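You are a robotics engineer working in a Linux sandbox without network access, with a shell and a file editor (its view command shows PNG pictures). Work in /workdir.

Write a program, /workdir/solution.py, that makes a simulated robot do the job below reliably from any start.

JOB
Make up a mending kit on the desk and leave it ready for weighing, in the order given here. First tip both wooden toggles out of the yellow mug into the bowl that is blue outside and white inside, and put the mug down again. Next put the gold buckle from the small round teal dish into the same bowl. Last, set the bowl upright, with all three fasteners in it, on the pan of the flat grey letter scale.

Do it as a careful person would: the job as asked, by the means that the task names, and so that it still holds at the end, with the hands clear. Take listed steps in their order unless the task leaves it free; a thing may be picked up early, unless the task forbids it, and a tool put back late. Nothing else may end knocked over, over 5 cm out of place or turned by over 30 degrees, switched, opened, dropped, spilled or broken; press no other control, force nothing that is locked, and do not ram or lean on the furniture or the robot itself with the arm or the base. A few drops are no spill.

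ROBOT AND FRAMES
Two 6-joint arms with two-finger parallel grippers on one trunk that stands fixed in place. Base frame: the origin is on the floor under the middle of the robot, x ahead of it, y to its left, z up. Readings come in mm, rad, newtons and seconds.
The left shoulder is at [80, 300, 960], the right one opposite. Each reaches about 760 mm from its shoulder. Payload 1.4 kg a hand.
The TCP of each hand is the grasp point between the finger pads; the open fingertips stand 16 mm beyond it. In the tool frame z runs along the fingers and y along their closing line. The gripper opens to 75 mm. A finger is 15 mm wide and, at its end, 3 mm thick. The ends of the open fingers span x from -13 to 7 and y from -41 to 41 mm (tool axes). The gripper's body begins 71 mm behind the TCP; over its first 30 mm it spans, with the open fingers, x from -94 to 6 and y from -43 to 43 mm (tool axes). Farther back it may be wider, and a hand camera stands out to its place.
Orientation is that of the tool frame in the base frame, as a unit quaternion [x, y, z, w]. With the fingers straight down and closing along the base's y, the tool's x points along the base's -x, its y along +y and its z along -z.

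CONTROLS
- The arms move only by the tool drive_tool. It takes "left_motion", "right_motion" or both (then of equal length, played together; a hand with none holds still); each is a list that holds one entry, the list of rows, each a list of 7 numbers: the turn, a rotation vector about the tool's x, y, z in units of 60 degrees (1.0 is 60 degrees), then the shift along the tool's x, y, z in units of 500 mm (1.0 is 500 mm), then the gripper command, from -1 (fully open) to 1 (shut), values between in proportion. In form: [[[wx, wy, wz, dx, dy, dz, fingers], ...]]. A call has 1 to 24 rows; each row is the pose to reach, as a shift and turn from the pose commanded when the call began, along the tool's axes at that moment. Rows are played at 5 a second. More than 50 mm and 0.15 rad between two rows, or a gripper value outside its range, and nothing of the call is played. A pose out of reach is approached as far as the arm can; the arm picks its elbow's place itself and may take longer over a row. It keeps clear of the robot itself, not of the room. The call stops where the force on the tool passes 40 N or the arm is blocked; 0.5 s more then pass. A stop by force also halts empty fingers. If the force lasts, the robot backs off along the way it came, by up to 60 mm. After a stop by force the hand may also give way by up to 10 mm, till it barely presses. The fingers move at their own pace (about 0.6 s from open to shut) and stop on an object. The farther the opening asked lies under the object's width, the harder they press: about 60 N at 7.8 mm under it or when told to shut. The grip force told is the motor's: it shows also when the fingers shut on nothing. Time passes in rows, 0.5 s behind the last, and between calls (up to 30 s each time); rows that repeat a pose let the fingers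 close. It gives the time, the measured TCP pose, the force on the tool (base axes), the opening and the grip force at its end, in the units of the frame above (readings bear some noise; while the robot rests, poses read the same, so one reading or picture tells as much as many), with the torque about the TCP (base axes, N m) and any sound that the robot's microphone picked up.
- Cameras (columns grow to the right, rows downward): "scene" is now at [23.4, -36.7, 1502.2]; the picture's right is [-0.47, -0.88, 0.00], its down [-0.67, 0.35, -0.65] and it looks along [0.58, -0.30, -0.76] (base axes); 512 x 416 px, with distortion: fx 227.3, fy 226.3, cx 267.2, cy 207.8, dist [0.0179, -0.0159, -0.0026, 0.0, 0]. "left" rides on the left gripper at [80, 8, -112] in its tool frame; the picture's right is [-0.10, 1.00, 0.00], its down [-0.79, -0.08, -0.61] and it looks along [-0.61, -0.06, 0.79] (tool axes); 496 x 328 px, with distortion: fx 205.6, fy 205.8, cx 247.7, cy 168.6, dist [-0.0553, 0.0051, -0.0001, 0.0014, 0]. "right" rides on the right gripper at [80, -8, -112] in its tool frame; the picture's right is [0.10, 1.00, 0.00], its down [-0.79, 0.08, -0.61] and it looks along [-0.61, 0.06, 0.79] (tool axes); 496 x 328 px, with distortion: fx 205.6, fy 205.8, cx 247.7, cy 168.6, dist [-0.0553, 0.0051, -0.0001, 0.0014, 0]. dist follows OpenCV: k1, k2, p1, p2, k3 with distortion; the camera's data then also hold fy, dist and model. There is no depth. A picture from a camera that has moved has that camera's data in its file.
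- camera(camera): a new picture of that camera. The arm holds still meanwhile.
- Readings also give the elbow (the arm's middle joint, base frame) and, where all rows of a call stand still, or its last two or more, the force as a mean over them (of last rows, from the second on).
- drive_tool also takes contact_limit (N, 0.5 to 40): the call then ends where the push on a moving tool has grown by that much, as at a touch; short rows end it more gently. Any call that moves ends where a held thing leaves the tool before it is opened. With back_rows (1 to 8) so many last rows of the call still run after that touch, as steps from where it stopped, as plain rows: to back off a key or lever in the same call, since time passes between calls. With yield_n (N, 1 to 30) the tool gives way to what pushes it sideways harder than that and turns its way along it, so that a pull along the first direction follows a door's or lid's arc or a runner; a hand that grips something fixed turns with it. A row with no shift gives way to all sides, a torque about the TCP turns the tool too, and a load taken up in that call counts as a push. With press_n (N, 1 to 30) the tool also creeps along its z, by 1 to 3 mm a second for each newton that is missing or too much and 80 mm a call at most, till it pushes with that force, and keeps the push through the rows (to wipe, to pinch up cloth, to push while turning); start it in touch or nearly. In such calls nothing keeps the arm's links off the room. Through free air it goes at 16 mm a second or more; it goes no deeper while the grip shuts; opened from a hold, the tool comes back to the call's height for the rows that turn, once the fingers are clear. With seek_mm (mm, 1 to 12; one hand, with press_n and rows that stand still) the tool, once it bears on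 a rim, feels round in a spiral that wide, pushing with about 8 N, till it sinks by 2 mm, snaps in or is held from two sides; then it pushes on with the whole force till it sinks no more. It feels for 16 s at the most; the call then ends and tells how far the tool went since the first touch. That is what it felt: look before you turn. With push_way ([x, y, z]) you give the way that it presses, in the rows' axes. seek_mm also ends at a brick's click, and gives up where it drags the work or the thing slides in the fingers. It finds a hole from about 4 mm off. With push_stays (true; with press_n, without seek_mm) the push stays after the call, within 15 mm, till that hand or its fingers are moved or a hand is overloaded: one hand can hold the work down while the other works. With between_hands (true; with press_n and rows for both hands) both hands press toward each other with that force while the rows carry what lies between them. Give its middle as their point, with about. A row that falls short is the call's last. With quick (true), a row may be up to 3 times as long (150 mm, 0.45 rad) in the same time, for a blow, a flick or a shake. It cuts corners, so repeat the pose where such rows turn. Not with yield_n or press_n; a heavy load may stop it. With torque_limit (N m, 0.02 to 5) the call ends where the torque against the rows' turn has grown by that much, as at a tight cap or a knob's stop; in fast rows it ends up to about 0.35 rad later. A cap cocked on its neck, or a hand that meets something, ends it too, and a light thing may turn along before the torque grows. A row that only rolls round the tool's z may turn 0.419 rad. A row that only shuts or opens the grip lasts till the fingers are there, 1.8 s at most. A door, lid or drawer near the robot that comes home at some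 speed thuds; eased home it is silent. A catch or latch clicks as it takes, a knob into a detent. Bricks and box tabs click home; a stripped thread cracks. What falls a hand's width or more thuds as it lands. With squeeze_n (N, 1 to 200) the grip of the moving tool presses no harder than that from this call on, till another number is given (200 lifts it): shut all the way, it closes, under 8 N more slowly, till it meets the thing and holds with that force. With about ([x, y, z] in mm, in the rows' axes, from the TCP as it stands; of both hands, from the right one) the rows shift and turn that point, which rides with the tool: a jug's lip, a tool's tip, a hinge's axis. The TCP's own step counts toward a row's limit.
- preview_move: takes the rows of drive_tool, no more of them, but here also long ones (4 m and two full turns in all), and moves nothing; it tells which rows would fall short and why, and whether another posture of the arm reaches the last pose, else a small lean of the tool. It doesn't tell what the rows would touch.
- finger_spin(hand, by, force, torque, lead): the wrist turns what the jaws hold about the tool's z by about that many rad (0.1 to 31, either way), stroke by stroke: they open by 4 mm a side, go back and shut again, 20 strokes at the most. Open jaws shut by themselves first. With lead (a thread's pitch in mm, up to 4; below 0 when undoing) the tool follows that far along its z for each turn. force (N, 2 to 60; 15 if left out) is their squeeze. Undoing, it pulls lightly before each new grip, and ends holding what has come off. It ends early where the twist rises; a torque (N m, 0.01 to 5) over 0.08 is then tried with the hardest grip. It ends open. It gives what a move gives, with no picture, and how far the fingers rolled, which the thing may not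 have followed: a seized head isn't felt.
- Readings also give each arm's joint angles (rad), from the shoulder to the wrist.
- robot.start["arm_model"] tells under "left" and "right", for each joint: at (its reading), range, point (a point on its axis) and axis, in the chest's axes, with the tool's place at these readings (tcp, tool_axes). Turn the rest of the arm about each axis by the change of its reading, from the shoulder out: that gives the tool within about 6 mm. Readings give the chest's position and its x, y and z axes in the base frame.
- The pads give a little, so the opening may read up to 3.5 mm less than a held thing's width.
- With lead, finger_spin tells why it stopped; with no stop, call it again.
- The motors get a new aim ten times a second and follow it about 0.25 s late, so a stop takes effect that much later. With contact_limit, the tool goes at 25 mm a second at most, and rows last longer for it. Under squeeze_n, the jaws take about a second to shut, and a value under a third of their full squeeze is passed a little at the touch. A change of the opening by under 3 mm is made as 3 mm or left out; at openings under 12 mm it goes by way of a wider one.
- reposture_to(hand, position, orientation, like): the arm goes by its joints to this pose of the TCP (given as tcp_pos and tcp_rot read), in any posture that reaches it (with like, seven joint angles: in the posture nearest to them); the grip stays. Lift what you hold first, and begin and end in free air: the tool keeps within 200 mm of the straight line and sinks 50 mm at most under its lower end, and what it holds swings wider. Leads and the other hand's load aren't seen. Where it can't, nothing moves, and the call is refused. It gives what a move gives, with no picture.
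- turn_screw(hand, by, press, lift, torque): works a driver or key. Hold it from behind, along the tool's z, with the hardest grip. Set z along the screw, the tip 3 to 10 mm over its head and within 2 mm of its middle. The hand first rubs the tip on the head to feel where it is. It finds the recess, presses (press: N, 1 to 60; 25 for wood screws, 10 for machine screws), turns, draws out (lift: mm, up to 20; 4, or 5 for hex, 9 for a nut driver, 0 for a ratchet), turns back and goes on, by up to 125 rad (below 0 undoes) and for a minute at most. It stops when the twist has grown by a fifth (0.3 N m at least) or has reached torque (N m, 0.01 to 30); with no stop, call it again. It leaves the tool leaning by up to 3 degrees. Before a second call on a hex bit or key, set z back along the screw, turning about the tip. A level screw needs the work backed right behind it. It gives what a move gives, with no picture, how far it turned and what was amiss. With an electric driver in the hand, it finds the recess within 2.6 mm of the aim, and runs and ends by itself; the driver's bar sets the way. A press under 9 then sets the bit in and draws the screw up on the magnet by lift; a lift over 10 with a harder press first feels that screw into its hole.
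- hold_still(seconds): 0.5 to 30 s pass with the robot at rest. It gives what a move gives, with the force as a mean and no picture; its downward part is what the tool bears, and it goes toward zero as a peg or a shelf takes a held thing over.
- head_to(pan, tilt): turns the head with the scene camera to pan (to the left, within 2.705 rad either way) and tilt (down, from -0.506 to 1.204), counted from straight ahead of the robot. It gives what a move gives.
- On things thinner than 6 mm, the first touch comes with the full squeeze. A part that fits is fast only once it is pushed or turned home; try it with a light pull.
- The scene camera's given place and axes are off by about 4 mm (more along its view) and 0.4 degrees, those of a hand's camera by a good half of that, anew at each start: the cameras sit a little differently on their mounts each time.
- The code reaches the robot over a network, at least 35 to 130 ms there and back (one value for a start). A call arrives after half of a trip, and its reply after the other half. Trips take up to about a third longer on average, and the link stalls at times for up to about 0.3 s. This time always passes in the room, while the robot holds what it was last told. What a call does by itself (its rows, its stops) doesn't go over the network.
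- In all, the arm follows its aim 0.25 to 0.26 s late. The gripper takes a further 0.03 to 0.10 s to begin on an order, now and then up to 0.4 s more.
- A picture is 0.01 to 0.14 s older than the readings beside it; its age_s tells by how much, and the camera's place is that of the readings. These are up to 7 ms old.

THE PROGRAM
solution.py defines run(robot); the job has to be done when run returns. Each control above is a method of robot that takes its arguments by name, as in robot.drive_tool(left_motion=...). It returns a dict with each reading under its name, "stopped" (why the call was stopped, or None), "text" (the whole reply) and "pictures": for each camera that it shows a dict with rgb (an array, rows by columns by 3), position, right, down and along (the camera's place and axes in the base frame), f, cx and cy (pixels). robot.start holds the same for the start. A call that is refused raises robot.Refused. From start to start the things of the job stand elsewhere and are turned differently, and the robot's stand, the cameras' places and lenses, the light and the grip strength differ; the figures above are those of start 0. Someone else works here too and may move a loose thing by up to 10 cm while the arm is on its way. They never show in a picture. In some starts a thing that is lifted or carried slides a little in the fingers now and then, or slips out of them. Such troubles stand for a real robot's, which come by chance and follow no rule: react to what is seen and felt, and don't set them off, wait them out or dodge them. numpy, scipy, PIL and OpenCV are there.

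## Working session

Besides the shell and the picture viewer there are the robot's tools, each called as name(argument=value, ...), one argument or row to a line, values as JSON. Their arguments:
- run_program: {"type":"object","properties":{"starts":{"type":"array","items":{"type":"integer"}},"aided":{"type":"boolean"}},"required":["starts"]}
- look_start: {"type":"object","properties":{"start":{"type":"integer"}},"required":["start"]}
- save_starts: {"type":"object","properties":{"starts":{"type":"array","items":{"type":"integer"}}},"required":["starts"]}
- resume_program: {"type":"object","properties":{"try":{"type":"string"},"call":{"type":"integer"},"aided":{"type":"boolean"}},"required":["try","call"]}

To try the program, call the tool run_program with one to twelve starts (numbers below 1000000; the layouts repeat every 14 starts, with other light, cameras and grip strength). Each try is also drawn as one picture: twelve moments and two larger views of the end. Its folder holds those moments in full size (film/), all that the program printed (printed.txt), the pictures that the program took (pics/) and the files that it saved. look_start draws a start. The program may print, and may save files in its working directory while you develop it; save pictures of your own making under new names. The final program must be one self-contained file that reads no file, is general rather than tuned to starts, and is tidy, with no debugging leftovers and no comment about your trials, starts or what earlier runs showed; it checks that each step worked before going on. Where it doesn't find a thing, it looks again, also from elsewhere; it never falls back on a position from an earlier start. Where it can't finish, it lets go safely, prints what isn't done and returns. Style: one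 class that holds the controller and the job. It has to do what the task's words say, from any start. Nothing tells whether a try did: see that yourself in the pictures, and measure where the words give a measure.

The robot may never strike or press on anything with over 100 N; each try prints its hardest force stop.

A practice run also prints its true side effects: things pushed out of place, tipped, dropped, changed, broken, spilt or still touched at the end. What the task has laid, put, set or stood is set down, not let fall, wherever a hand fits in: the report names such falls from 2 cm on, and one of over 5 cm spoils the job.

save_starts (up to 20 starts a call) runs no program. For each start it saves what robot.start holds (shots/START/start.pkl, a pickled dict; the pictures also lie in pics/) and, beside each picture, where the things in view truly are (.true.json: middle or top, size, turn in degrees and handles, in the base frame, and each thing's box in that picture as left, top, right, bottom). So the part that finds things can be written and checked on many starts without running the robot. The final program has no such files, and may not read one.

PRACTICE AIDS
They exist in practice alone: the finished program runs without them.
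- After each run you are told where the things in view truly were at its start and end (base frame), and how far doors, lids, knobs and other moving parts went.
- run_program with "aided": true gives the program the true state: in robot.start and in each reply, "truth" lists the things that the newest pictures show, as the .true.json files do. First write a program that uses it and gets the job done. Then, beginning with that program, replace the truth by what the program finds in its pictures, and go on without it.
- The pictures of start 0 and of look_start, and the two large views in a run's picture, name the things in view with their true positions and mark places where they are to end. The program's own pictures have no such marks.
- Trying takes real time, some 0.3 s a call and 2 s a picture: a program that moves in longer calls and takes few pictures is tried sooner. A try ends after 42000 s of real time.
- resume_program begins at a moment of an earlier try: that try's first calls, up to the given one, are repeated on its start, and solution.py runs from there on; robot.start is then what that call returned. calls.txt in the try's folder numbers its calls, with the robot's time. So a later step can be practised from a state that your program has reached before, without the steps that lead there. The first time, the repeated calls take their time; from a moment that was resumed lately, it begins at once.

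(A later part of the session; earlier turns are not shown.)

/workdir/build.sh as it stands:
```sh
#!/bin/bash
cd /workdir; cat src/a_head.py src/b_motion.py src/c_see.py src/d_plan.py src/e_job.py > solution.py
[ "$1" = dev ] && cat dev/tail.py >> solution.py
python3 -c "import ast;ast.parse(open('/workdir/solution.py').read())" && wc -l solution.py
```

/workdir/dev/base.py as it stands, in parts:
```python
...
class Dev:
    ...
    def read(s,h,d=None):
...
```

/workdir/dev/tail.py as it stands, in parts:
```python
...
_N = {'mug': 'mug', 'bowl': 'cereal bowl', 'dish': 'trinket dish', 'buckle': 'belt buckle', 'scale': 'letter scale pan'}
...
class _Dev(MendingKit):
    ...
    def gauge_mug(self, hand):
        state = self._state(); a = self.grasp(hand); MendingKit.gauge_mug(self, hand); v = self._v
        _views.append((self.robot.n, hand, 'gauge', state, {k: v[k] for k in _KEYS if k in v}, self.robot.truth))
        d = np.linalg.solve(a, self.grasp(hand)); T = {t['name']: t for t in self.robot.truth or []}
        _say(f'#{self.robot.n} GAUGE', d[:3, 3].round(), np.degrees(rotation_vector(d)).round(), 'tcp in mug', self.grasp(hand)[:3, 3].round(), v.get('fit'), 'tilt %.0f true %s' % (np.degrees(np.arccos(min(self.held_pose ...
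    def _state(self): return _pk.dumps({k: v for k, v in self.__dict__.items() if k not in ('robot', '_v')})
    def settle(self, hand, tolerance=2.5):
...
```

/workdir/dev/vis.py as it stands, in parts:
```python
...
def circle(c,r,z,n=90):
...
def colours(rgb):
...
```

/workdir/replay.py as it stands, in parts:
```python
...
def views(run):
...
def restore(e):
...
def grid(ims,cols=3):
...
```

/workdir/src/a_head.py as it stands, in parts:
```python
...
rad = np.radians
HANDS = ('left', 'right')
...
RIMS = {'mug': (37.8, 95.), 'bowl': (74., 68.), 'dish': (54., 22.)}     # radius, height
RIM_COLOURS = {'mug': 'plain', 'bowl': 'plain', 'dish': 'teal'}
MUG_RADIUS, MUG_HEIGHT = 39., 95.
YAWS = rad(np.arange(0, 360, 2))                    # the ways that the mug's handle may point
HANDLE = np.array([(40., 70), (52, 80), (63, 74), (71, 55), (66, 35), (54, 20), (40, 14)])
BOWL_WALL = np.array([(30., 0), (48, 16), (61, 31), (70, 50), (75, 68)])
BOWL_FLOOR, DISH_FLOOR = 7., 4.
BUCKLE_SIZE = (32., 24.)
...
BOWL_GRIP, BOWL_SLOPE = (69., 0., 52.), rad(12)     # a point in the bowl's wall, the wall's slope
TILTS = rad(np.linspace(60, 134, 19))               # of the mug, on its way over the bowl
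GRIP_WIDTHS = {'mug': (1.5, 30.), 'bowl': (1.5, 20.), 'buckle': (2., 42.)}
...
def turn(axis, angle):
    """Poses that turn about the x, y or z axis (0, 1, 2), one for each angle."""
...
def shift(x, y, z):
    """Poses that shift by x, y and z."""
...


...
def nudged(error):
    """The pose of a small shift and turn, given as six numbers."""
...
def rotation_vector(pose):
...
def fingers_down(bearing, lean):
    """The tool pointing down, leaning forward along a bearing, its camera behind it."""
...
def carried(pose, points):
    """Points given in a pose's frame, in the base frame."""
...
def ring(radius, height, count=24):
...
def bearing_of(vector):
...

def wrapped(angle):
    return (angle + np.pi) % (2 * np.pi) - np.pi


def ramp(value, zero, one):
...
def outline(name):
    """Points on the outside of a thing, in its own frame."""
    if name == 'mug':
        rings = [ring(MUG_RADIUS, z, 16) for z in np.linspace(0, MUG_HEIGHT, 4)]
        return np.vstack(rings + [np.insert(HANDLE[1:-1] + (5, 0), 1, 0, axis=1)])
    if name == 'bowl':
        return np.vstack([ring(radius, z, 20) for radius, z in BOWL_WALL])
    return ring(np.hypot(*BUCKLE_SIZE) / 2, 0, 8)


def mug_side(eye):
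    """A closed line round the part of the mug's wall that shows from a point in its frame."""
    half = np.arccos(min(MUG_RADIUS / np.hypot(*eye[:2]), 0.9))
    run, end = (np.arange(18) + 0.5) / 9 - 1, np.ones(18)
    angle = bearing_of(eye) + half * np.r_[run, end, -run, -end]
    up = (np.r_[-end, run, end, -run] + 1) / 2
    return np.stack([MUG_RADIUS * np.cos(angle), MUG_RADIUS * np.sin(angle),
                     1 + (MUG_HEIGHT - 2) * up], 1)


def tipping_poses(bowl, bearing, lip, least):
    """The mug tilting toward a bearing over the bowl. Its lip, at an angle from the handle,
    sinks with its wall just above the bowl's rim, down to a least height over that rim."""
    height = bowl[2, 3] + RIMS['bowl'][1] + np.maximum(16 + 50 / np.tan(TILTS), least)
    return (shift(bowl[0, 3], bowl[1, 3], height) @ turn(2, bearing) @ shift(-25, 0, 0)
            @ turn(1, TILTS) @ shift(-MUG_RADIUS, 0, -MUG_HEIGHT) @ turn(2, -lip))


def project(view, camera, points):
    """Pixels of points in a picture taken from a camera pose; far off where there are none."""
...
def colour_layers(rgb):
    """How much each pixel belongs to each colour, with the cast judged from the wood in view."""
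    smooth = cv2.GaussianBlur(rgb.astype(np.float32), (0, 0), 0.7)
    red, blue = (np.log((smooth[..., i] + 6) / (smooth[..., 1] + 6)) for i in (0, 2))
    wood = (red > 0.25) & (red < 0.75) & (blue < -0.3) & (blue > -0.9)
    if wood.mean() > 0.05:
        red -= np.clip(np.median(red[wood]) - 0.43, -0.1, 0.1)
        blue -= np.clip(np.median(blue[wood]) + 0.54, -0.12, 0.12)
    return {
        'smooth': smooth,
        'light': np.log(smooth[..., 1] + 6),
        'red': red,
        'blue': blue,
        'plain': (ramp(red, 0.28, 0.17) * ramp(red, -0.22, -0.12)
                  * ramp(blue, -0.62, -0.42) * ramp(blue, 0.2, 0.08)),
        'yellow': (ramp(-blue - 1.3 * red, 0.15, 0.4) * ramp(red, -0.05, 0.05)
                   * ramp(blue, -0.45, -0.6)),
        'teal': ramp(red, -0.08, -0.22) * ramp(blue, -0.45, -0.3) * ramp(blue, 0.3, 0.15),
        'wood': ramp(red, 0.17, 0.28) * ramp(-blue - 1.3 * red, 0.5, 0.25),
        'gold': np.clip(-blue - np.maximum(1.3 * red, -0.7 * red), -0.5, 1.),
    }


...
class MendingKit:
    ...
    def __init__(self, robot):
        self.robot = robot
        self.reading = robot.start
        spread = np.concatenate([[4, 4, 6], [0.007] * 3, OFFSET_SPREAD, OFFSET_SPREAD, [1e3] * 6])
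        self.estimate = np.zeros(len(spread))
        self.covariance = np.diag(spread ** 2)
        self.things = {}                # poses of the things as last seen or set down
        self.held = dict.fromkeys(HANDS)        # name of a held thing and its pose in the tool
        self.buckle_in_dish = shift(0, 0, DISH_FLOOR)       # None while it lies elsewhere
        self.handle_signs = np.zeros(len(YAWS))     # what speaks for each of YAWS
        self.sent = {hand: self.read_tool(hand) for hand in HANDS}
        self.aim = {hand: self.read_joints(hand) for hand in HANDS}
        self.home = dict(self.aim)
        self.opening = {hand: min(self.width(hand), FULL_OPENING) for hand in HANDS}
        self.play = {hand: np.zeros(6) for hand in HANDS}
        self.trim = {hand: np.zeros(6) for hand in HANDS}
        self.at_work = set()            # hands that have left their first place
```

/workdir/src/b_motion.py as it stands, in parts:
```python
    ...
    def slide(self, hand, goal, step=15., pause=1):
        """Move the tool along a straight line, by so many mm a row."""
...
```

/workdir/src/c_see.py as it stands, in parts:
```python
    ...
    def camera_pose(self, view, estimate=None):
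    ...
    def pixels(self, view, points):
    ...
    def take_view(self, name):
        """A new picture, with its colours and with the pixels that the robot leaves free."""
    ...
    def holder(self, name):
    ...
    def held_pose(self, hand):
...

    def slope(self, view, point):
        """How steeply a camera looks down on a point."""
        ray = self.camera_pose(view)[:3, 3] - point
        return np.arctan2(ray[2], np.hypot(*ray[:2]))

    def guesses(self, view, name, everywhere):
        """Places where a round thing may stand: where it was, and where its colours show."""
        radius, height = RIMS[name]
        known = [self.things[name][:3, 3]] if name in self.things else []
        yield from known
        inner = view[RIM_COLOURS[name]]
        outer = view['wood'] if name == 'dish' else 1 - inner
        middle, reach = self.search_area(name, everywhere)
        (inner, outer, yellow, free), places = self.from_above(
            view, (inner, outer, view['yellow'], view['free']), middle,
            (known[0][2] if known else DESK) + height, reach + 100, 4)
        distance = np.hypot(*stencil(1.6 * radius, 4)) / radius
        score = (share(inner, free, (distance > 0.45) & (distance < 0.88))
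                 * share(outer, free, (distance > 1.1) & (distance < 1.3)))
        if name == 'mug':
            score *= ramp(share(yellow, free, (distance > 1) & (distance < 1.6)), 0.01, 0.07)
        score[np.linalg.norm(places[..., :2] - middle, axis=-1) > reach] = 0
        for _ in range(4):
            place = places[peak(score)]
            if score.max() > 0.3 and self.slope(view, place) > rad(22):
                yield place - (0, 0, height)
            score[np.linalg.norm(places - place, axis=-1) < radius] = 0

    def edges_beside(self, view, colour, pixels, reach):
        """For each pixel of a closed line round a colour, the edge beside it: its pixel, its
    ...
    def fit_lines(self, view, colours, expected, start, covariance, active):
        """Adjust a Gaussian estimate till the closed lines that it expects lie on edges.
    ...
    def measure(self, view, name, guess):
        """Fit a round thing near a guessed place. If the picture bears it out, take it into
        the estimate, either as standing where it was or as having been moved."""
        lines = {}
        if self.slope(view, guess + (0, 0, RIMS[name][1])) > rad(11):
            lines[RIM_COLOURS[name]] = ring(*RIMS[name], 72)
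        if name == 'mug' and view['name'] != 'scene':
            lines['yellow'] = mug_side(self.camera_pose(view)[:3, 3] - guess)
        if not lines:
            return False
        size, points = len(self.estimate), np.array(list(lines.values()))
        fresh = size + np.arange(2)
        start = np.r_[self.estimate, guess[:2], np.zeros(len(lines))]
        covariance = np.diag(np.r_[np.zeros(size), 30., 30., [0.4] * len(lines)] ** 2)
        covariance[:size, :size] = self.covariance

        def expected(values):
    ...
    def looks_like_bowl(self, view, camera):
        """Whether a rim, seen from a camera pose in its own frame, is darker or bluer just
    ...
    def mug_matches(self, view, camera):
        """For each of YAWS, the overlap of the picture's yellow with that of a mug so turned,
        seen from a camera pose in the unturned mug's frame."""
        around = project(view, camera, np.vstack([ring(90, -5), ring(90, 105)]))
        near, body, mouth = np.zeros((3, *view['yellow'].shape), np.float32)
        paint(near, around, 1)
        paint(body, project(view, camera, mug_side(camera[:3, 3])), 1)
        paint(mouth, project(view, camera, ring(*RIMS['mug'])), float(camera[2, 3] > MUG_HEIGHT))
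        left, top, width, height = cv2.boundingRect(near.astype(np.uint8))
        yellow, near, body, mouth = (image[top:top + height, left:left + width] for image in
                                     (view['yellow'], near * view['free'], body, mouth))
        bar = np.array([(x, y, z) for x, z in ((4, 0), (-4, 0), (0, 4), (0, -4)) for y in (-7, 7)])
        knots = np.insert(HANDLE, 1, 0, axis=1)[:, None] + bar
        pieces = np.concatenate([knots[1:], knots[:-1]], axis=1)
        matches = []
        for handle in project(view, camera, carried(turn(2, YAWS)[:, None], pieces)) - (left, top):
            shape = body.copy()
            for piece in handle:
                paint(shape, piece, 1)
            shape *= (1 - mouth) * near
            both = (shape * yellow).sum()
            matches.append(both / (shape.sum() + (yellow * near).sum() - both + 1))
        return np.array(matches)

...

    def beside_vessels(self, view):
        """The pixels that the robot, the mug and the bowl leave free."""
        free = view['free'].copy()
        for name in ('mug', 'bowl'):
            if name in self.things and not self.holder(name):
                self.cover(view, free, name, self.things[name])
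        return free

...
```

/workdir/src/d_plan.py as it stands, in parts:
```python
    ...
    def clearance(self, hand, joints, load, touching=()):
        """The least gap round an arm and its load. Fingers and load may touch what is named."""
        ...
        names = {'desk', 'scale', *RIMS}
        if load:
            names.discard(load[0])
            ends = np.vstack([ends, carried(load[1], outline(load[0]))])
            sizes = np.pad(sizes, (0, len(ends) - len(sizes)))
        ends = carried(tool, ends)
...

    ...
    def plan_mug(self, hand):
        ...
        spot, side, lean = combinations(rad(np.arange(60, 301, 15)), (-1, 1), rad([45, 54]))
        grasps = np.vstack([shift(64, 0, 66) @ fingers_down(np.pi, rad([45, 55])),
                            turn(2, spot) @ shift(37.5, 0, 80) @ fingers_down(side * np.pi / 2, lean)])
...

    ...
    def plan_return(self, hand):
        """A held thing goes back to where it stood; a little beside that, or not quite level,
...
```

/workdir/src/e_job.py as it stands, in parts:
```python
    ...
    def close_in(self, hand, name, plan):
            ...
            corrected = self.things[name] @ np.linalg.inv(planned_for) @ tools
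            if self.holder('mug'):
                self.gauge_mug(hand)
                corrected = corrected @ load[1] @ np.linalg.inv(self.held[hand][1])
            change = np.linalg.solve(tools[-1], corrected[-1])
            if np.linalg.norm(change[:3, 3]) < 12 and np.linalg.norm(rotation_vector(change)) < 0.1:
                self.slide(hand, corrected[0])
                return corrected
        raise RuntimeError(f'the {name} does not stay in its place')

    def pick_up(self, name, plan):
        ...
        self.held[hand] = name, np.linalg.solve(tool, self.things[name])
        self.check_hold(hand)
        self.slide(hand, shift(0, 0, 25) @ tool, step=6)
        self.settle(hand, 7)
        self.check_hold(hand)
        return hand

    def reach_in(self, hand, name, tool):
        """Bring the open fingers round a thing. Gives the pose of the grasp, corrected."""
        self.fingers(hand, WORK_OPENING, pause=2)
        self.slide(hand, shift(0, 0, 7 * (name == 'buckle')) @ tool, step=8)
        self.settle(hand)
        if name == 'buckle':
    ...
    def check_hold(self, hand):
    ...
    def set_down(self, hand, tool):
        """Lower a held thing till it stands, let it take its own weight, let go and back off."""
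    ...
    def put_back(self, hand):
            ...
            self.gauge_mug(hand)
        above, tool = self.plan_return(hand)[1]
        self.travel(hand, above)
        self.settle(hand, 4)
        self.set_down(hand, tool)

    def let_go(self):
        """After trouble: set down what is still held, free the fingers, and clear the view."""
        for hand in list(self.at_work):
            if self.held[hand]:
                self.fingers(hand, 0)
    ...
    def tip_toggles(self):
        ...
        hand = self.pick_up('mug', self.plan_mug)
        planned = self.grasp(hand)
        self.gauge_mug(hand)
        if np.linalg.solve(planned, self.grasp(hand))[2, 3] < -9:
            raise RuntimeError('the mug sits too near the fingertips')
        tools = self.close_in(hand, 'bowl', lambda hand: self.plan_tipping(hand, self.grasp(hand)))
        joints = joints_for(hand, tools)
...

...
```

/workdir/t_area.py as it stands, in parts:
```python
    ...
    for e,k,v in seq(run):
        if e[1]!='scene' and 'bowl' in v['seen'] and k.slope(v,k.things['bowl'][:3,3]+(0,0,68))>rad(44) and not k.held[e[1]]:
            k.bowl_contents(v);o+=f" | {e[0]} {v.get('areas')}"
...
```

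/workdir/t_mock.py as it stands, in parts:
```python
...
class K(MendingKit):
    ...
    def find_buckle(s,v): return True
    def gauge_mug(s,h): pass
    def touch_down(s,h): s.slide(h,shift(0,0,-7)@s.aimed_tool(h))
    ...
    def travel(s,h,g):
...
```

```bash
cd /workdir && cat mk_steps.py; sed -n 66,72p runs/019_start113/calls.txt | cut -c1-100
```

```text
import sys,pickle,glob
run,a,b=sys.argv[1],int(sys.argv[2]),int(sys.argv[3])
L=pickle.load(open(glob.glob(f'/workdir/runs/{run}*/log.pkl')[0],'rb'))
calls=[kw for n,kw,r in L[a-1:b]]
open('solution.py','w').write(f'''
import numpy as np, cv2
from scipy.spatial.transform import Rotation as R
CALLS={calls!r}
def M(r):
    T=np.eye(4);T[:3,:3]=R.from_rotvec(np.array(r[:3])*np.pi/3).as_matrix();T[:3,3]=np.array(r[3:6])*500;return T
def run(robot):
    ims=[]
    for kw in CALLS:
        hand='left' if 'left_motion' in kw else 'right'
        rows=kw[hand+'_motion'][0];at=np.eye(4)
        for i in range(0,len(rows),2):
            p=robot.camera(camera=hand)['pictures'][hand]
            ims.append(cv2.resize(p['rgb'][60:250,150:345,::-1],None,fx=1.8,fy=1.8,interpolation=cv2.INTER_CUBIC))
            out=[]
            for r in rows[i:i+2]:
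                D=np.linalg.solve(at,M(r));out.append([*map(float,R.from_matrix(D[:3,:3]).as_rotvec()*3/np.pi),*map(float,D[:3,3]/500),r[6]])
            at=M(r)
            r=robot.drive_tool(**{{hand+'_motion':[out]}})
            t={{x['name']:x for x in r['truth']}}.get('mug')
            print(i,r[hand+'_gripper_width'],t and R.from_quat(r[hand+'_tcp_rot']).inv().apply(np.array(t['centre'])-r[hand+'_tcp_pos']).round(),t and t['tilt'],r['stopped'])
            if r['stopped']:break
        if r['stopped']:break
    ims=(ims+[ims[0]*0]*10)[:10]
    cv2.imwrite('creep.png',np.vstack([np.hstack(ims[:5]),np.hstack(ims[5:])]))
''')
66 102.0 s drive_tool
67 103.2 s drive_tool
68 105.5 s drive_tool
69 106.9 s drive_tool
70 108.6 s drive_tool
71 109.6 s drive_tool
72 110.5 s drive_tool
```

```bash
cd /workdir && sed -e "s/range(0,len(rows),2)/range(len(rows))/; s/rows\[i:i+2\]/rows[i:i+1]/; s/get('mug')/get('cereal bowl')/" mk_steps.py > mk_steps1.py && python3 mk_steps1.py 019_start113 70 71
```

```text
(no output)
```

resume_program(
  try="019_start113",
  call=69,
  aided=true,
)

```text
start 113: the program ran to its end; ended at 113 s after 16 calls; force stops 0; side effects: cereal bowl is still touched; picture: runs/020_start113/film.png
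truly, at the start (base frame, mm): mug middle [600.0, -203.0, 807.0], turned -138.0 degrees; cereal bowl middle [460.0, -95.0, 794.0], turned 116.0 degrees; belt buckle middle [345.0, 105.0, 766.0], turned -138.0 degrees; letter scale pan top [714.0, 11.0, 778.0], turned -138.0 degrees; thread spool middle [369.0, 330.0, 787.0], turned -95.0 degrees; sewing machine switch middle [403.0, 340.0, 795.0], turned to -0.0 degrees (shut 0.0, open 20.0); sewing speed dial middle [391.0, 373.0, 875.0], turned to 0.0 degrees (shut 0.0, open 70.0); stitch selector middle [391.0, 373.0, 965.0], turned to 0.0 degrees (shut 0.0, open 70.0); trinket dish middle [345.0, 105.0, 771.0], turned -138.0 degrees; handwheel middle [493.0, 372.0, 975.0], turned to -0.0 degrees (shut 0.0, open 360.0); empty bobbin middle [312.0, 386.0, 766.0], turned -138.0 degrees; sewing machine middle [354.0, 525.0, 926.0], turned -48.0 degrees; letter scale tare button middle [603.0, 51.0, 779.0], slid to -0.0 (shut 0.0, open 2.0); stapler middle [742.0, 277.0, 776.0], turned -128.0 degrees; stapler arm middle [741.0, 276.0, 801.0], turned to -0.0 degrees (shut 0.0, open 9.0); letter scale middle [702.0, 24.0, 769.0], turned -138.0 degrees
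truly, at the end (base frame, mm): mug middle [606.0, -202.0, 807.0], turned -135.0 degrees; cereal bowl middle [463.0, -98.0, 798.0], turned 122.0 degrees; wooden toggle middle [451.0, -104.0, 777.0], turned 63.0 degrees; wooden toggle middle [429.0, -115.0, 786.0], turned 71.0 degrees; belt buckle middle [475.0, -105.0, 773.0], turned 152.0 degrees; letter scale pan top [714.0, 11.0, 778.0], turned -138.0 degrees; letter scale tare button middle [603.0, 51.0, 779.0], slid to -0.0 (shut 0.0, open 2.0); letter scale middle [702.0, 24.0, 769.0], turned -138.0 degrees; trinket dish middle [346.0, 102.0, 771.0], turned -138.0 degrees; stapler middle [742.0, 277.0, 776.0], turned -128.0 degrees; stapler arm middle [741.0, 276.0, 801.0], turned to -0.0 degrees (shut 0.0, open 9.0); battery charger middle [880.0, -165.0, 776.0], turned -48.0 degrees; handwheel middle [493.0, 372.0, 975.0], turned to -0.0 degrees (shut 0.0, open 360.0); stitch selector middle [391.0, 373.0, 965.0], turned to 0.0 degrees (shut 0.0, open 70.0)
truly, parts that move: sewing machine switch turns from 0 (shut) to 20 (open) degrees: -0 at the start, -0 to -0 on the way, -0 at the end; sewing speed dial turns from 0 (shut) to 70 (open) degrees: 0 at the start, 0 to 0 on the way, 0 at the end; stitch selector turns from 0 (shut) to 70 (open) degrees: 0 at the start, 0 to 0 on the way, 0 at the end; handwheel turns from 0 (shut) to 360 (open) degrees: -0 at the start, -0 to -0 on the way, -0 at the end; letter scale tare button slides from 0 (shut) to 2 (open) mm: -0 at the start, -0 to -0 on the way, -0 at the end; stapler arm turns from 0 (shut) to 9 (open) degrees: -0 at the start, -0 to -0 on the way, -0 at the end
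0 10.0 [ 23. -66.  25.] 2 None
1 10.0 [ 23. -66.  25.] 3 None
2 10.0 [ 24. -67.  25.] 3 None
3 10.0 [ 23. -67.  26.] 3 None
4 14.2 [ 44. -57.  33.] 7 None
5 3.0 [ 40. -61.  39.] 8 None
0 3.0 [ 39. -61.  38.] 7 None
1 3.0 [ 39. -61.  39.] 7 None
```

```bash
cd /workdir && python3 - <<'E'
h=open('src/a_head.py').read()
a=h.index("def mug_side(");b=h.index("def tipping_poses(")
h=h[:a]+'''def wall_line(name, eye):
    """A closed line round the part of a vessel's outer wall that shows from a point."""
    radii, heights = WALLS[name].T
    run, end = (np.arange(18) + 0.5) / 9 - 1, np.ones(18)
    z = np.interp(np.r_[-end, run, end, -run], (-1, 1), heights[[0, -1]])
    radius, flare = (np.interp(z, heights, part) for part in (radii, np.gradient(radii, heights)))
    half = np.arccos(np.clip((radius + flare * (eye[2] - z)) / np.hypot(*eye[:2]), -0.9, 0.9))
    angle = bearing_of(eye) + half * np.r_[run, end, -run, -end]
    return np.stack([radius * np.cos(angle), radius * np.sin(angle), z], 1)


def lines_of(name, eye):
    """The closed lines that a round thing shows from a point in its frame, by their colours."""
    radius, height = RIMS[name]
    slope, lines = elevation(eye - (0, 0, height)), {}
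    if slope > rad(11):
        lines[INNER_COLOURS[name]] = ring(radius, height, 72)
    if name in WALLS and slope < rad(55 if name == 'mug' else 14) and np.linalg.norm(eye) < 450:
        lines[OUTER_COLOURS[name]] = wall_line(name, eye)
    return lines


'''+h[b:]
h=h.replace('''def wrapped(angle):''','''def elevation(vector):
    return np.arctan2(vector[2], np.hypot(*vector[:2]))


def wrapped(angle):''')
h=h.replace("RIM_COLOURS = {'mug': 'plain', 'bowl': 'plain', 'dish': 'teal'}\n","""WALLS = {'mug': np.array([(36.3, 1), (38, 14), (39, 35), (39.3, 94)]),
         'bowl': np.array([(31., 0), (33, 6), (48, 16), (61, 31), (70, 50), (75, 67.5)])}
INNER_COLOURS = {'mug': 'plain', 'bowl': 'plain', 'dish': 'teal'}
OUTER_COLOURS = {'mug': 'yellow', 'bowl': 'navy'}
""")
h=h.replace("BOWL_WALL = np.array([(30., 0), (48, 16), (61, 31), (70, 50), (75, 68)])\n","").replace("in BOWL_WALL]","in WALLS[name]]")
h=h.replace("        'wood': ramp","        'navy': ramp(blue, -0.1, 0.1),\n        'wood': ramp")
h=h.replace("np.linspace(60, 134, 19)","np.linspace(60, 132, 19)")
h=h.replace("        self.play = {","        self.first_width = dict.fromkeys(HANDS)     # at which the fingers took hold\n        self.play = {")
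open('src/a_head.py','w').write(h)
s=open('src/c_see.py').read()
a=s.index("    def slope(");b=s.index("    def guesses(")
s=s[:a]+s[b:]
s=s.replace("self.slope(view, place) > rad(22)","elevation(view['given'][:3, 3] - place) > rad(22)").replace("view[RIM_COLOURS[name]]","view[INNER_COLOURS[name]]")
a=s.index("        lines = {}\n");b=s.index("        if not lines:")
s=s[:a]+"        lines = lines_of(name, self.camera_pose(view)[:3, 3] - guess)\n"+s[b:]
s=s.replace("mug_side(camera[:3, 3])","wall_line('mug', camera[:3, 3])")
s=s.replace("""        if name == 'bowl':
            view['bowlness'] = self.looks_like_bowl(view, camera)
        if name == 'bowl' and not unmoved and not self.looks_like_bowl(view, camera):
""","""        if name == 'bowl' and not (unmoved or self.looks_like_bowl(view, camera)):
""")
a=s.index("    def gauge_mug(");b=s.index("    def beside_vessels(")
s=s[:a]+'''    def gauge(self, hand):
        """Measure how a held vessel sits in the fingers, if the hand's camera can tell."""
        name, in_tool = self.held[hand]
        if name not in WALLS:
            return
        view = self.take_view(hand)
        view['free'] = view['open']
        for sunk in (0, 12, 24):
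            guess = shift(*-sunk * self.tool(hand)[2, :3]) @ in_tool
            for _ in range(2):
                guess = guess if guess is None else self.fit_in_tool(view, name, guess)
            if guess is not None:
                self.held[hand] = name, guess
                return

    def fit_in_tool(self, view, name, guess):
        lines = lines_of(name, np.linalg.solve(guess, view['mount'])[:3, 3])
        points = carried(guess, np.array(list(lines.values())))
        spread = np.r_[8., 3, 8, 0.1, 0.25, 0.1, [0.4] * len(lines)]

        def expected(values):
            return project(view, view['mount'], carried(nudged(values[:6]), points))

        fit = self.fit_lines(view, list(lines), expected, 0 * spread, np.diag(spread ** 2),
                             np.arange(len(spread)))
        return None if fit is None else nudged(fit[0][:6]) @ guess

'''+s[b:]
open('src/c_see.py','w').write(s)

s=open('src/d_plan.py').read()
s=s.replace("shift(64, 0, 66) @ fingers_down(np.pi, rad([45, 55]))","shift(66, 0, 61) @ fingers_down(np.pi, rad([46, 52]))")
open('src/d_plan.py','w').write(s)

s=open('src/e_job.py').read()
s=s.replace("""            if self.holder('mug'):
                self.gauge_mug(hand)
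                corrected =""","""            if load:
                self.gauge(hand)
                corrected =""")
s=s.replace("""        self.check_hold(hand)
        self.slide(hand, shift(0, 0, 25) @ tool, step=6)
        self.settle(hand, 7)
        self.check_hold(hand)
        return hand
""","""        self.check_hold(hand)
        grasp, width = self.grasp(hand), self.width(hand)
        self.slide(hand, shift(0, 0, 25) @ tool, step=6)
        self.check_hold(hand)
        self.gauge(hand)
        slid = np.linalg.solve(grasp, self.grasp(hand))[:3, 3]
        if np.linalg.norm(slid) > 11 and slid[2] < 0 or self.width(hand) < width - 3:
            raise RuntimeError(f'the {name} has slid in the fingers')
        self.settle(hand, 7)
        return hand
""")
s=s.replace("""        if self.holder('mug'):
            self.gauge_mug(hand)
        above, tool = self.plan_return(hand)[1]
        self.travel(hand, above)
        self.settle(hand, 4)
        self.set_down(hand, tool)
""","""        above, tool = self.plan_return(hand)[1]
        if np.linalg.norm((tool - self.tool(hand))[:3, 3]) > 40:
            self.travel(hand, above)
            self.settle(hand, 4)
            self.gauge(hand)
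            above, tool = self.plan_return(hand)[1]
            self.slide(hand, above)
        self.set_down(hand, tool)
""")
s=s.replace("""        planned = self.grasp(hand)
        self.gauge_mug(hand)
        if np.linalg.solve(planned, self.grasp(hand))[2, 3] < -9:
            raise RuntimeError('the mug sits too near the fingertips')
""","")
open('src/e_job.py','w').write(s)
h=open('src/a_head.py').read()
h=h.replace("        self.first_width = dict.fromkeys(HANDS)     # at which the fingers took hold\n","")
open('src/a_head.py','w').write(h)
for f in('t_mock.py','dev/tail.py'):
    s=open(f).read().replace('gauge_mug','gauge')
    s=s.replace("        state = self._state(); a = self.grasp","        if self.held[hand][0] == 'buckle': return\n        state = self._state(); a = self.grasp").replace("T.get('mug', {})","T.get(_N[self.held[hand][0]], {})").replace("'tcp in mug'","'tcp at'")
    open(f,'w').write(s)
s=open('t_area.py').read().replace("k.slope(v,k.things['bowl'][:3,3]+(0,0,68))","elevation(v['given'][:3,3]-k.things['bowl'][:3,3]-(0,0,68))");open('t_area.py','w').write(s)
E
cat > t_dbg.py <<'E'
from t_seq import *
ims=[]
for d in sorted(glob.glob('runs/01[02]*/views.pkl')):
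    run=d.split('/')[1]
    for e in views(run):
        k=restore(e)
        if e[1]=='scene' or k.holder('bowl')!=e[1]:continue
        a=k.grasp(e[1]);v=k.take_view(e[1]);k.take_view=lambda n:v;k.gauge(e[1]);p=k.held_pose(e[1]);d=np.linalg.solve(a,k.grasp(e[1]))
        print(run,v.get('fit'),d[:3,3].round(),np.degrees(rotation_vector(d)).round(),k.grasp(e[1])[:3,3].round(),'tilt %.0f'%np.degrees(np.arccos(p[2,2])),[t['tilt'] for t in e[5] if t['name']=='cereal bowl'],'y in bowl',k.grasp(e[1])[:3,1])
        im=v['rgb'][:,:,::-1].copy()
        for L in lines_of('bowl',np.linalg.solve(p,k.camera_pose(v))[:3,3]).values():
            for q in k.pixels(v,carried(p,L)):cv2.circle(im,tuple(int(round(a)) for a in q),1,(0,255,0),-1)
        ims.append(im[:220])
grid(ims,3)
E
python3 t_dbg.py
```

```text
010_start4 (array([46]), array([48]), np.float64(0.0735887207620435)) [ 4.  2. -2.] [-5. -4.  3.] [-13.  70.  53.] tilt 6 [6] y in bowl [-0.09  0.96 -0.26]
010_start4 (array([47]), array([48]), np.float64(0.0019782708287861364)) [ 4.  1. -2.] [-5. -4.  3.] [-13.  70.  53.] tilt 6 [6] y in bowl [-0.08  0.96 -0.26]
010_start6 (array([44]), array([55]), np.float64(0.28794957051644154)) [-1.  0. -1.] [-3. -0. 11.] [-55.  43.  53.] tilt 10 [9] y in bowl [-0.71  0.68 -0.17]
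010_start8 (array([7, 4]), array([61, 72]), np.float64(13.846714461683774)) [ 0.  0. -0.] [-0. -0.  0.] [-42.  55.  52.] tilt 0 [9] y in bowl [-0.57  0.75 -0.34]
012_start112 (array([47]), array([48]), np.float64(0.00012987610578386974)) [ 5.  0. -1.] [ 5. -3. -3.] [-14. -68.  53.] tilt 6 [6] y in bowl [0.07 0.96 0.26]
012_start113 (array([41]), array([61]), np.float64(4.8821389603839735)) [0. 0. 0.] [-0.  0. -0.] [34. 60. 52.] tilt 0 [9] y in bowl [ 0.47  0.81 -0.34]
012_start114 (array([35]), array([59]), np.float64(4.646541969403724)) [-0.  0. -0.] [ 0.  0. -0.] [ 26. -64.  52.] tilt 0 [10] y in bowl [-0.36  0.87  0.34]
012_start114 (array([34]), array([59]), np.float64(4.620636512727493)) [-0.  0. -0.] [ 0.  0. -0.] [ 26. -64.  52.] tilt 0 [10] y in bowl [-0.36  0.87  0.34]
012_start117 (array([33]), array([58]), np.float64(4.9098765260652515)) [ 0. -0.  0.] [-0. -0.  0.] [  9. -68.  52.] tilt 1 [8] y in bowl [-0.12  0.93  0.34]
```

View /workdir/v/a.png

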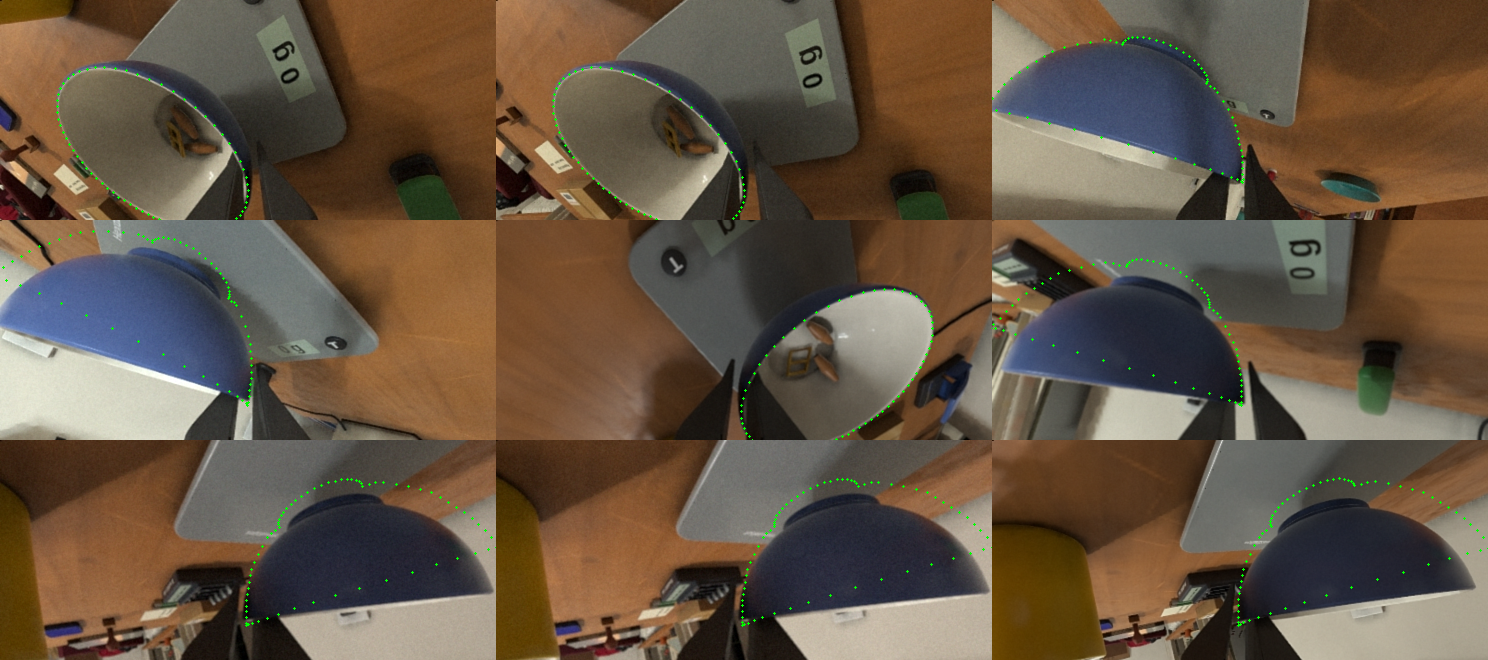

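```bash
cd /workdir && cat > t_prof.py <<'E'
import replay
from t_seq import *
from scipy.optimize import least_squares
Z=np.array([0,5,7,12,18,26,36,48,58,67.5]);R0=np.interp(Z,*WALLS['bowl'].T[::-1])
D=[]
for d in sorted(glob.glob('runs/01[02]*/views.pkl')):
    run=d.split('/')[1]
    for e in views(run):
        k=restore(e)
        if e[1]=='scene' or k.holder('bowl')!=e[1]:continue
        v=k.take_view(e[1]);v['free']=v['open'];g=k.held[e[1]][1]
        if np.linalg.solve(g,v['mount'])[2,3]>130:continue
        D.append((k,v,turn(2,rad(11)*np.sign(g[1,3]))@g));break
def px(x,i):
    replay.WALLS['bowl']=np.c_[x[:10],Z];k,v,g=D[i];p=nudged(x[10+6*i:16+6*i])@g
    return project(v,v['mount'],carried(p,wall_line('bowl',np.linalg.solve(p,v['mount'])[:3,3])))
x=np.r_[R0,np.zeros(6*len(D))]
for reach in(20,10,5,3):
    E=[D[i][0].edges_beside(D[i][1],'navy',px(x,i),reach) for i in range(len(D))]
    f=lambda x:np.r_[np.concatenate([(((px(x,i)-e[0])*e[1]).sum(1))[e[2]] for i,e in enumerate(E)]),(x[:10]-R0)/3,(x[9]-75)*5,x[10:]/np.tile([8,3,8,.1,.25,.1],len(D))]
    x=least_squares(f,x,loss='cauchy',f_scale=reach/5).x
    print(reach,[(int(e[2].sum()),int(e[3].sum())) for e in E],np.median(np.abs(f(x))))
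print(np.c_[x[:10],Z].round(1).tolist())
for i,(k,v,g) in enumerate(D):
    G=np.linalg.inv(nudged(x[10+6*i:16+6*i])@g);n=G[:3,1]*np.sign(G[:2,1]@G[:2,3]);G=turn(2,-bearing_of(n))@G
    print(G[:3,3].round(1),'slope %.1f'%np.degrees(np.arcsin(-n[2])),'z',G[:3,2])
E
python3 t_prof.py
```

```text
20 [(59, 59), (52, 56), (58, 59), (42, 57), (42, 58)] 0.33835872792641275
10 [(56, 55), (52, 53), (60, 60), (43, 58), (42, 57)] 0.24250722698077637
5 [(56, 55), (51, 53), (59, 61), (44, 59), (43, 57)] 0.19574291660953058
3 [(55, 55), (50, 53), (58, 61), (42, 60), (43, 57)] 0.16537829049684344
[[33.0, 0.0], [36.3, 5.0], [37.1, 7.0], [42.1, 12.0], [49.6, 18.0], [57.3, 26.0], [64.3, 36.0], [70.0, 48.0], [72.3, 58.0], [75.0, 67.5]]
[69.5  7.  52.6] slope 9.8 z [-0.12 -0.72 -0.69]
[69.9  5.5 54.4] slope 11.5 z [-0.13 -0.75 -0.65]
[69.4  6.9 52.8] slope 12.0 z [-0.14 -0.74 -0.65]
[68.7 -5.  55.1] slope 9.9 z [-0.11  0.75 -0.65]
[70.4 -9.5 53.7] slope 11.2 z [-0.13  0.73 -0.67]
```

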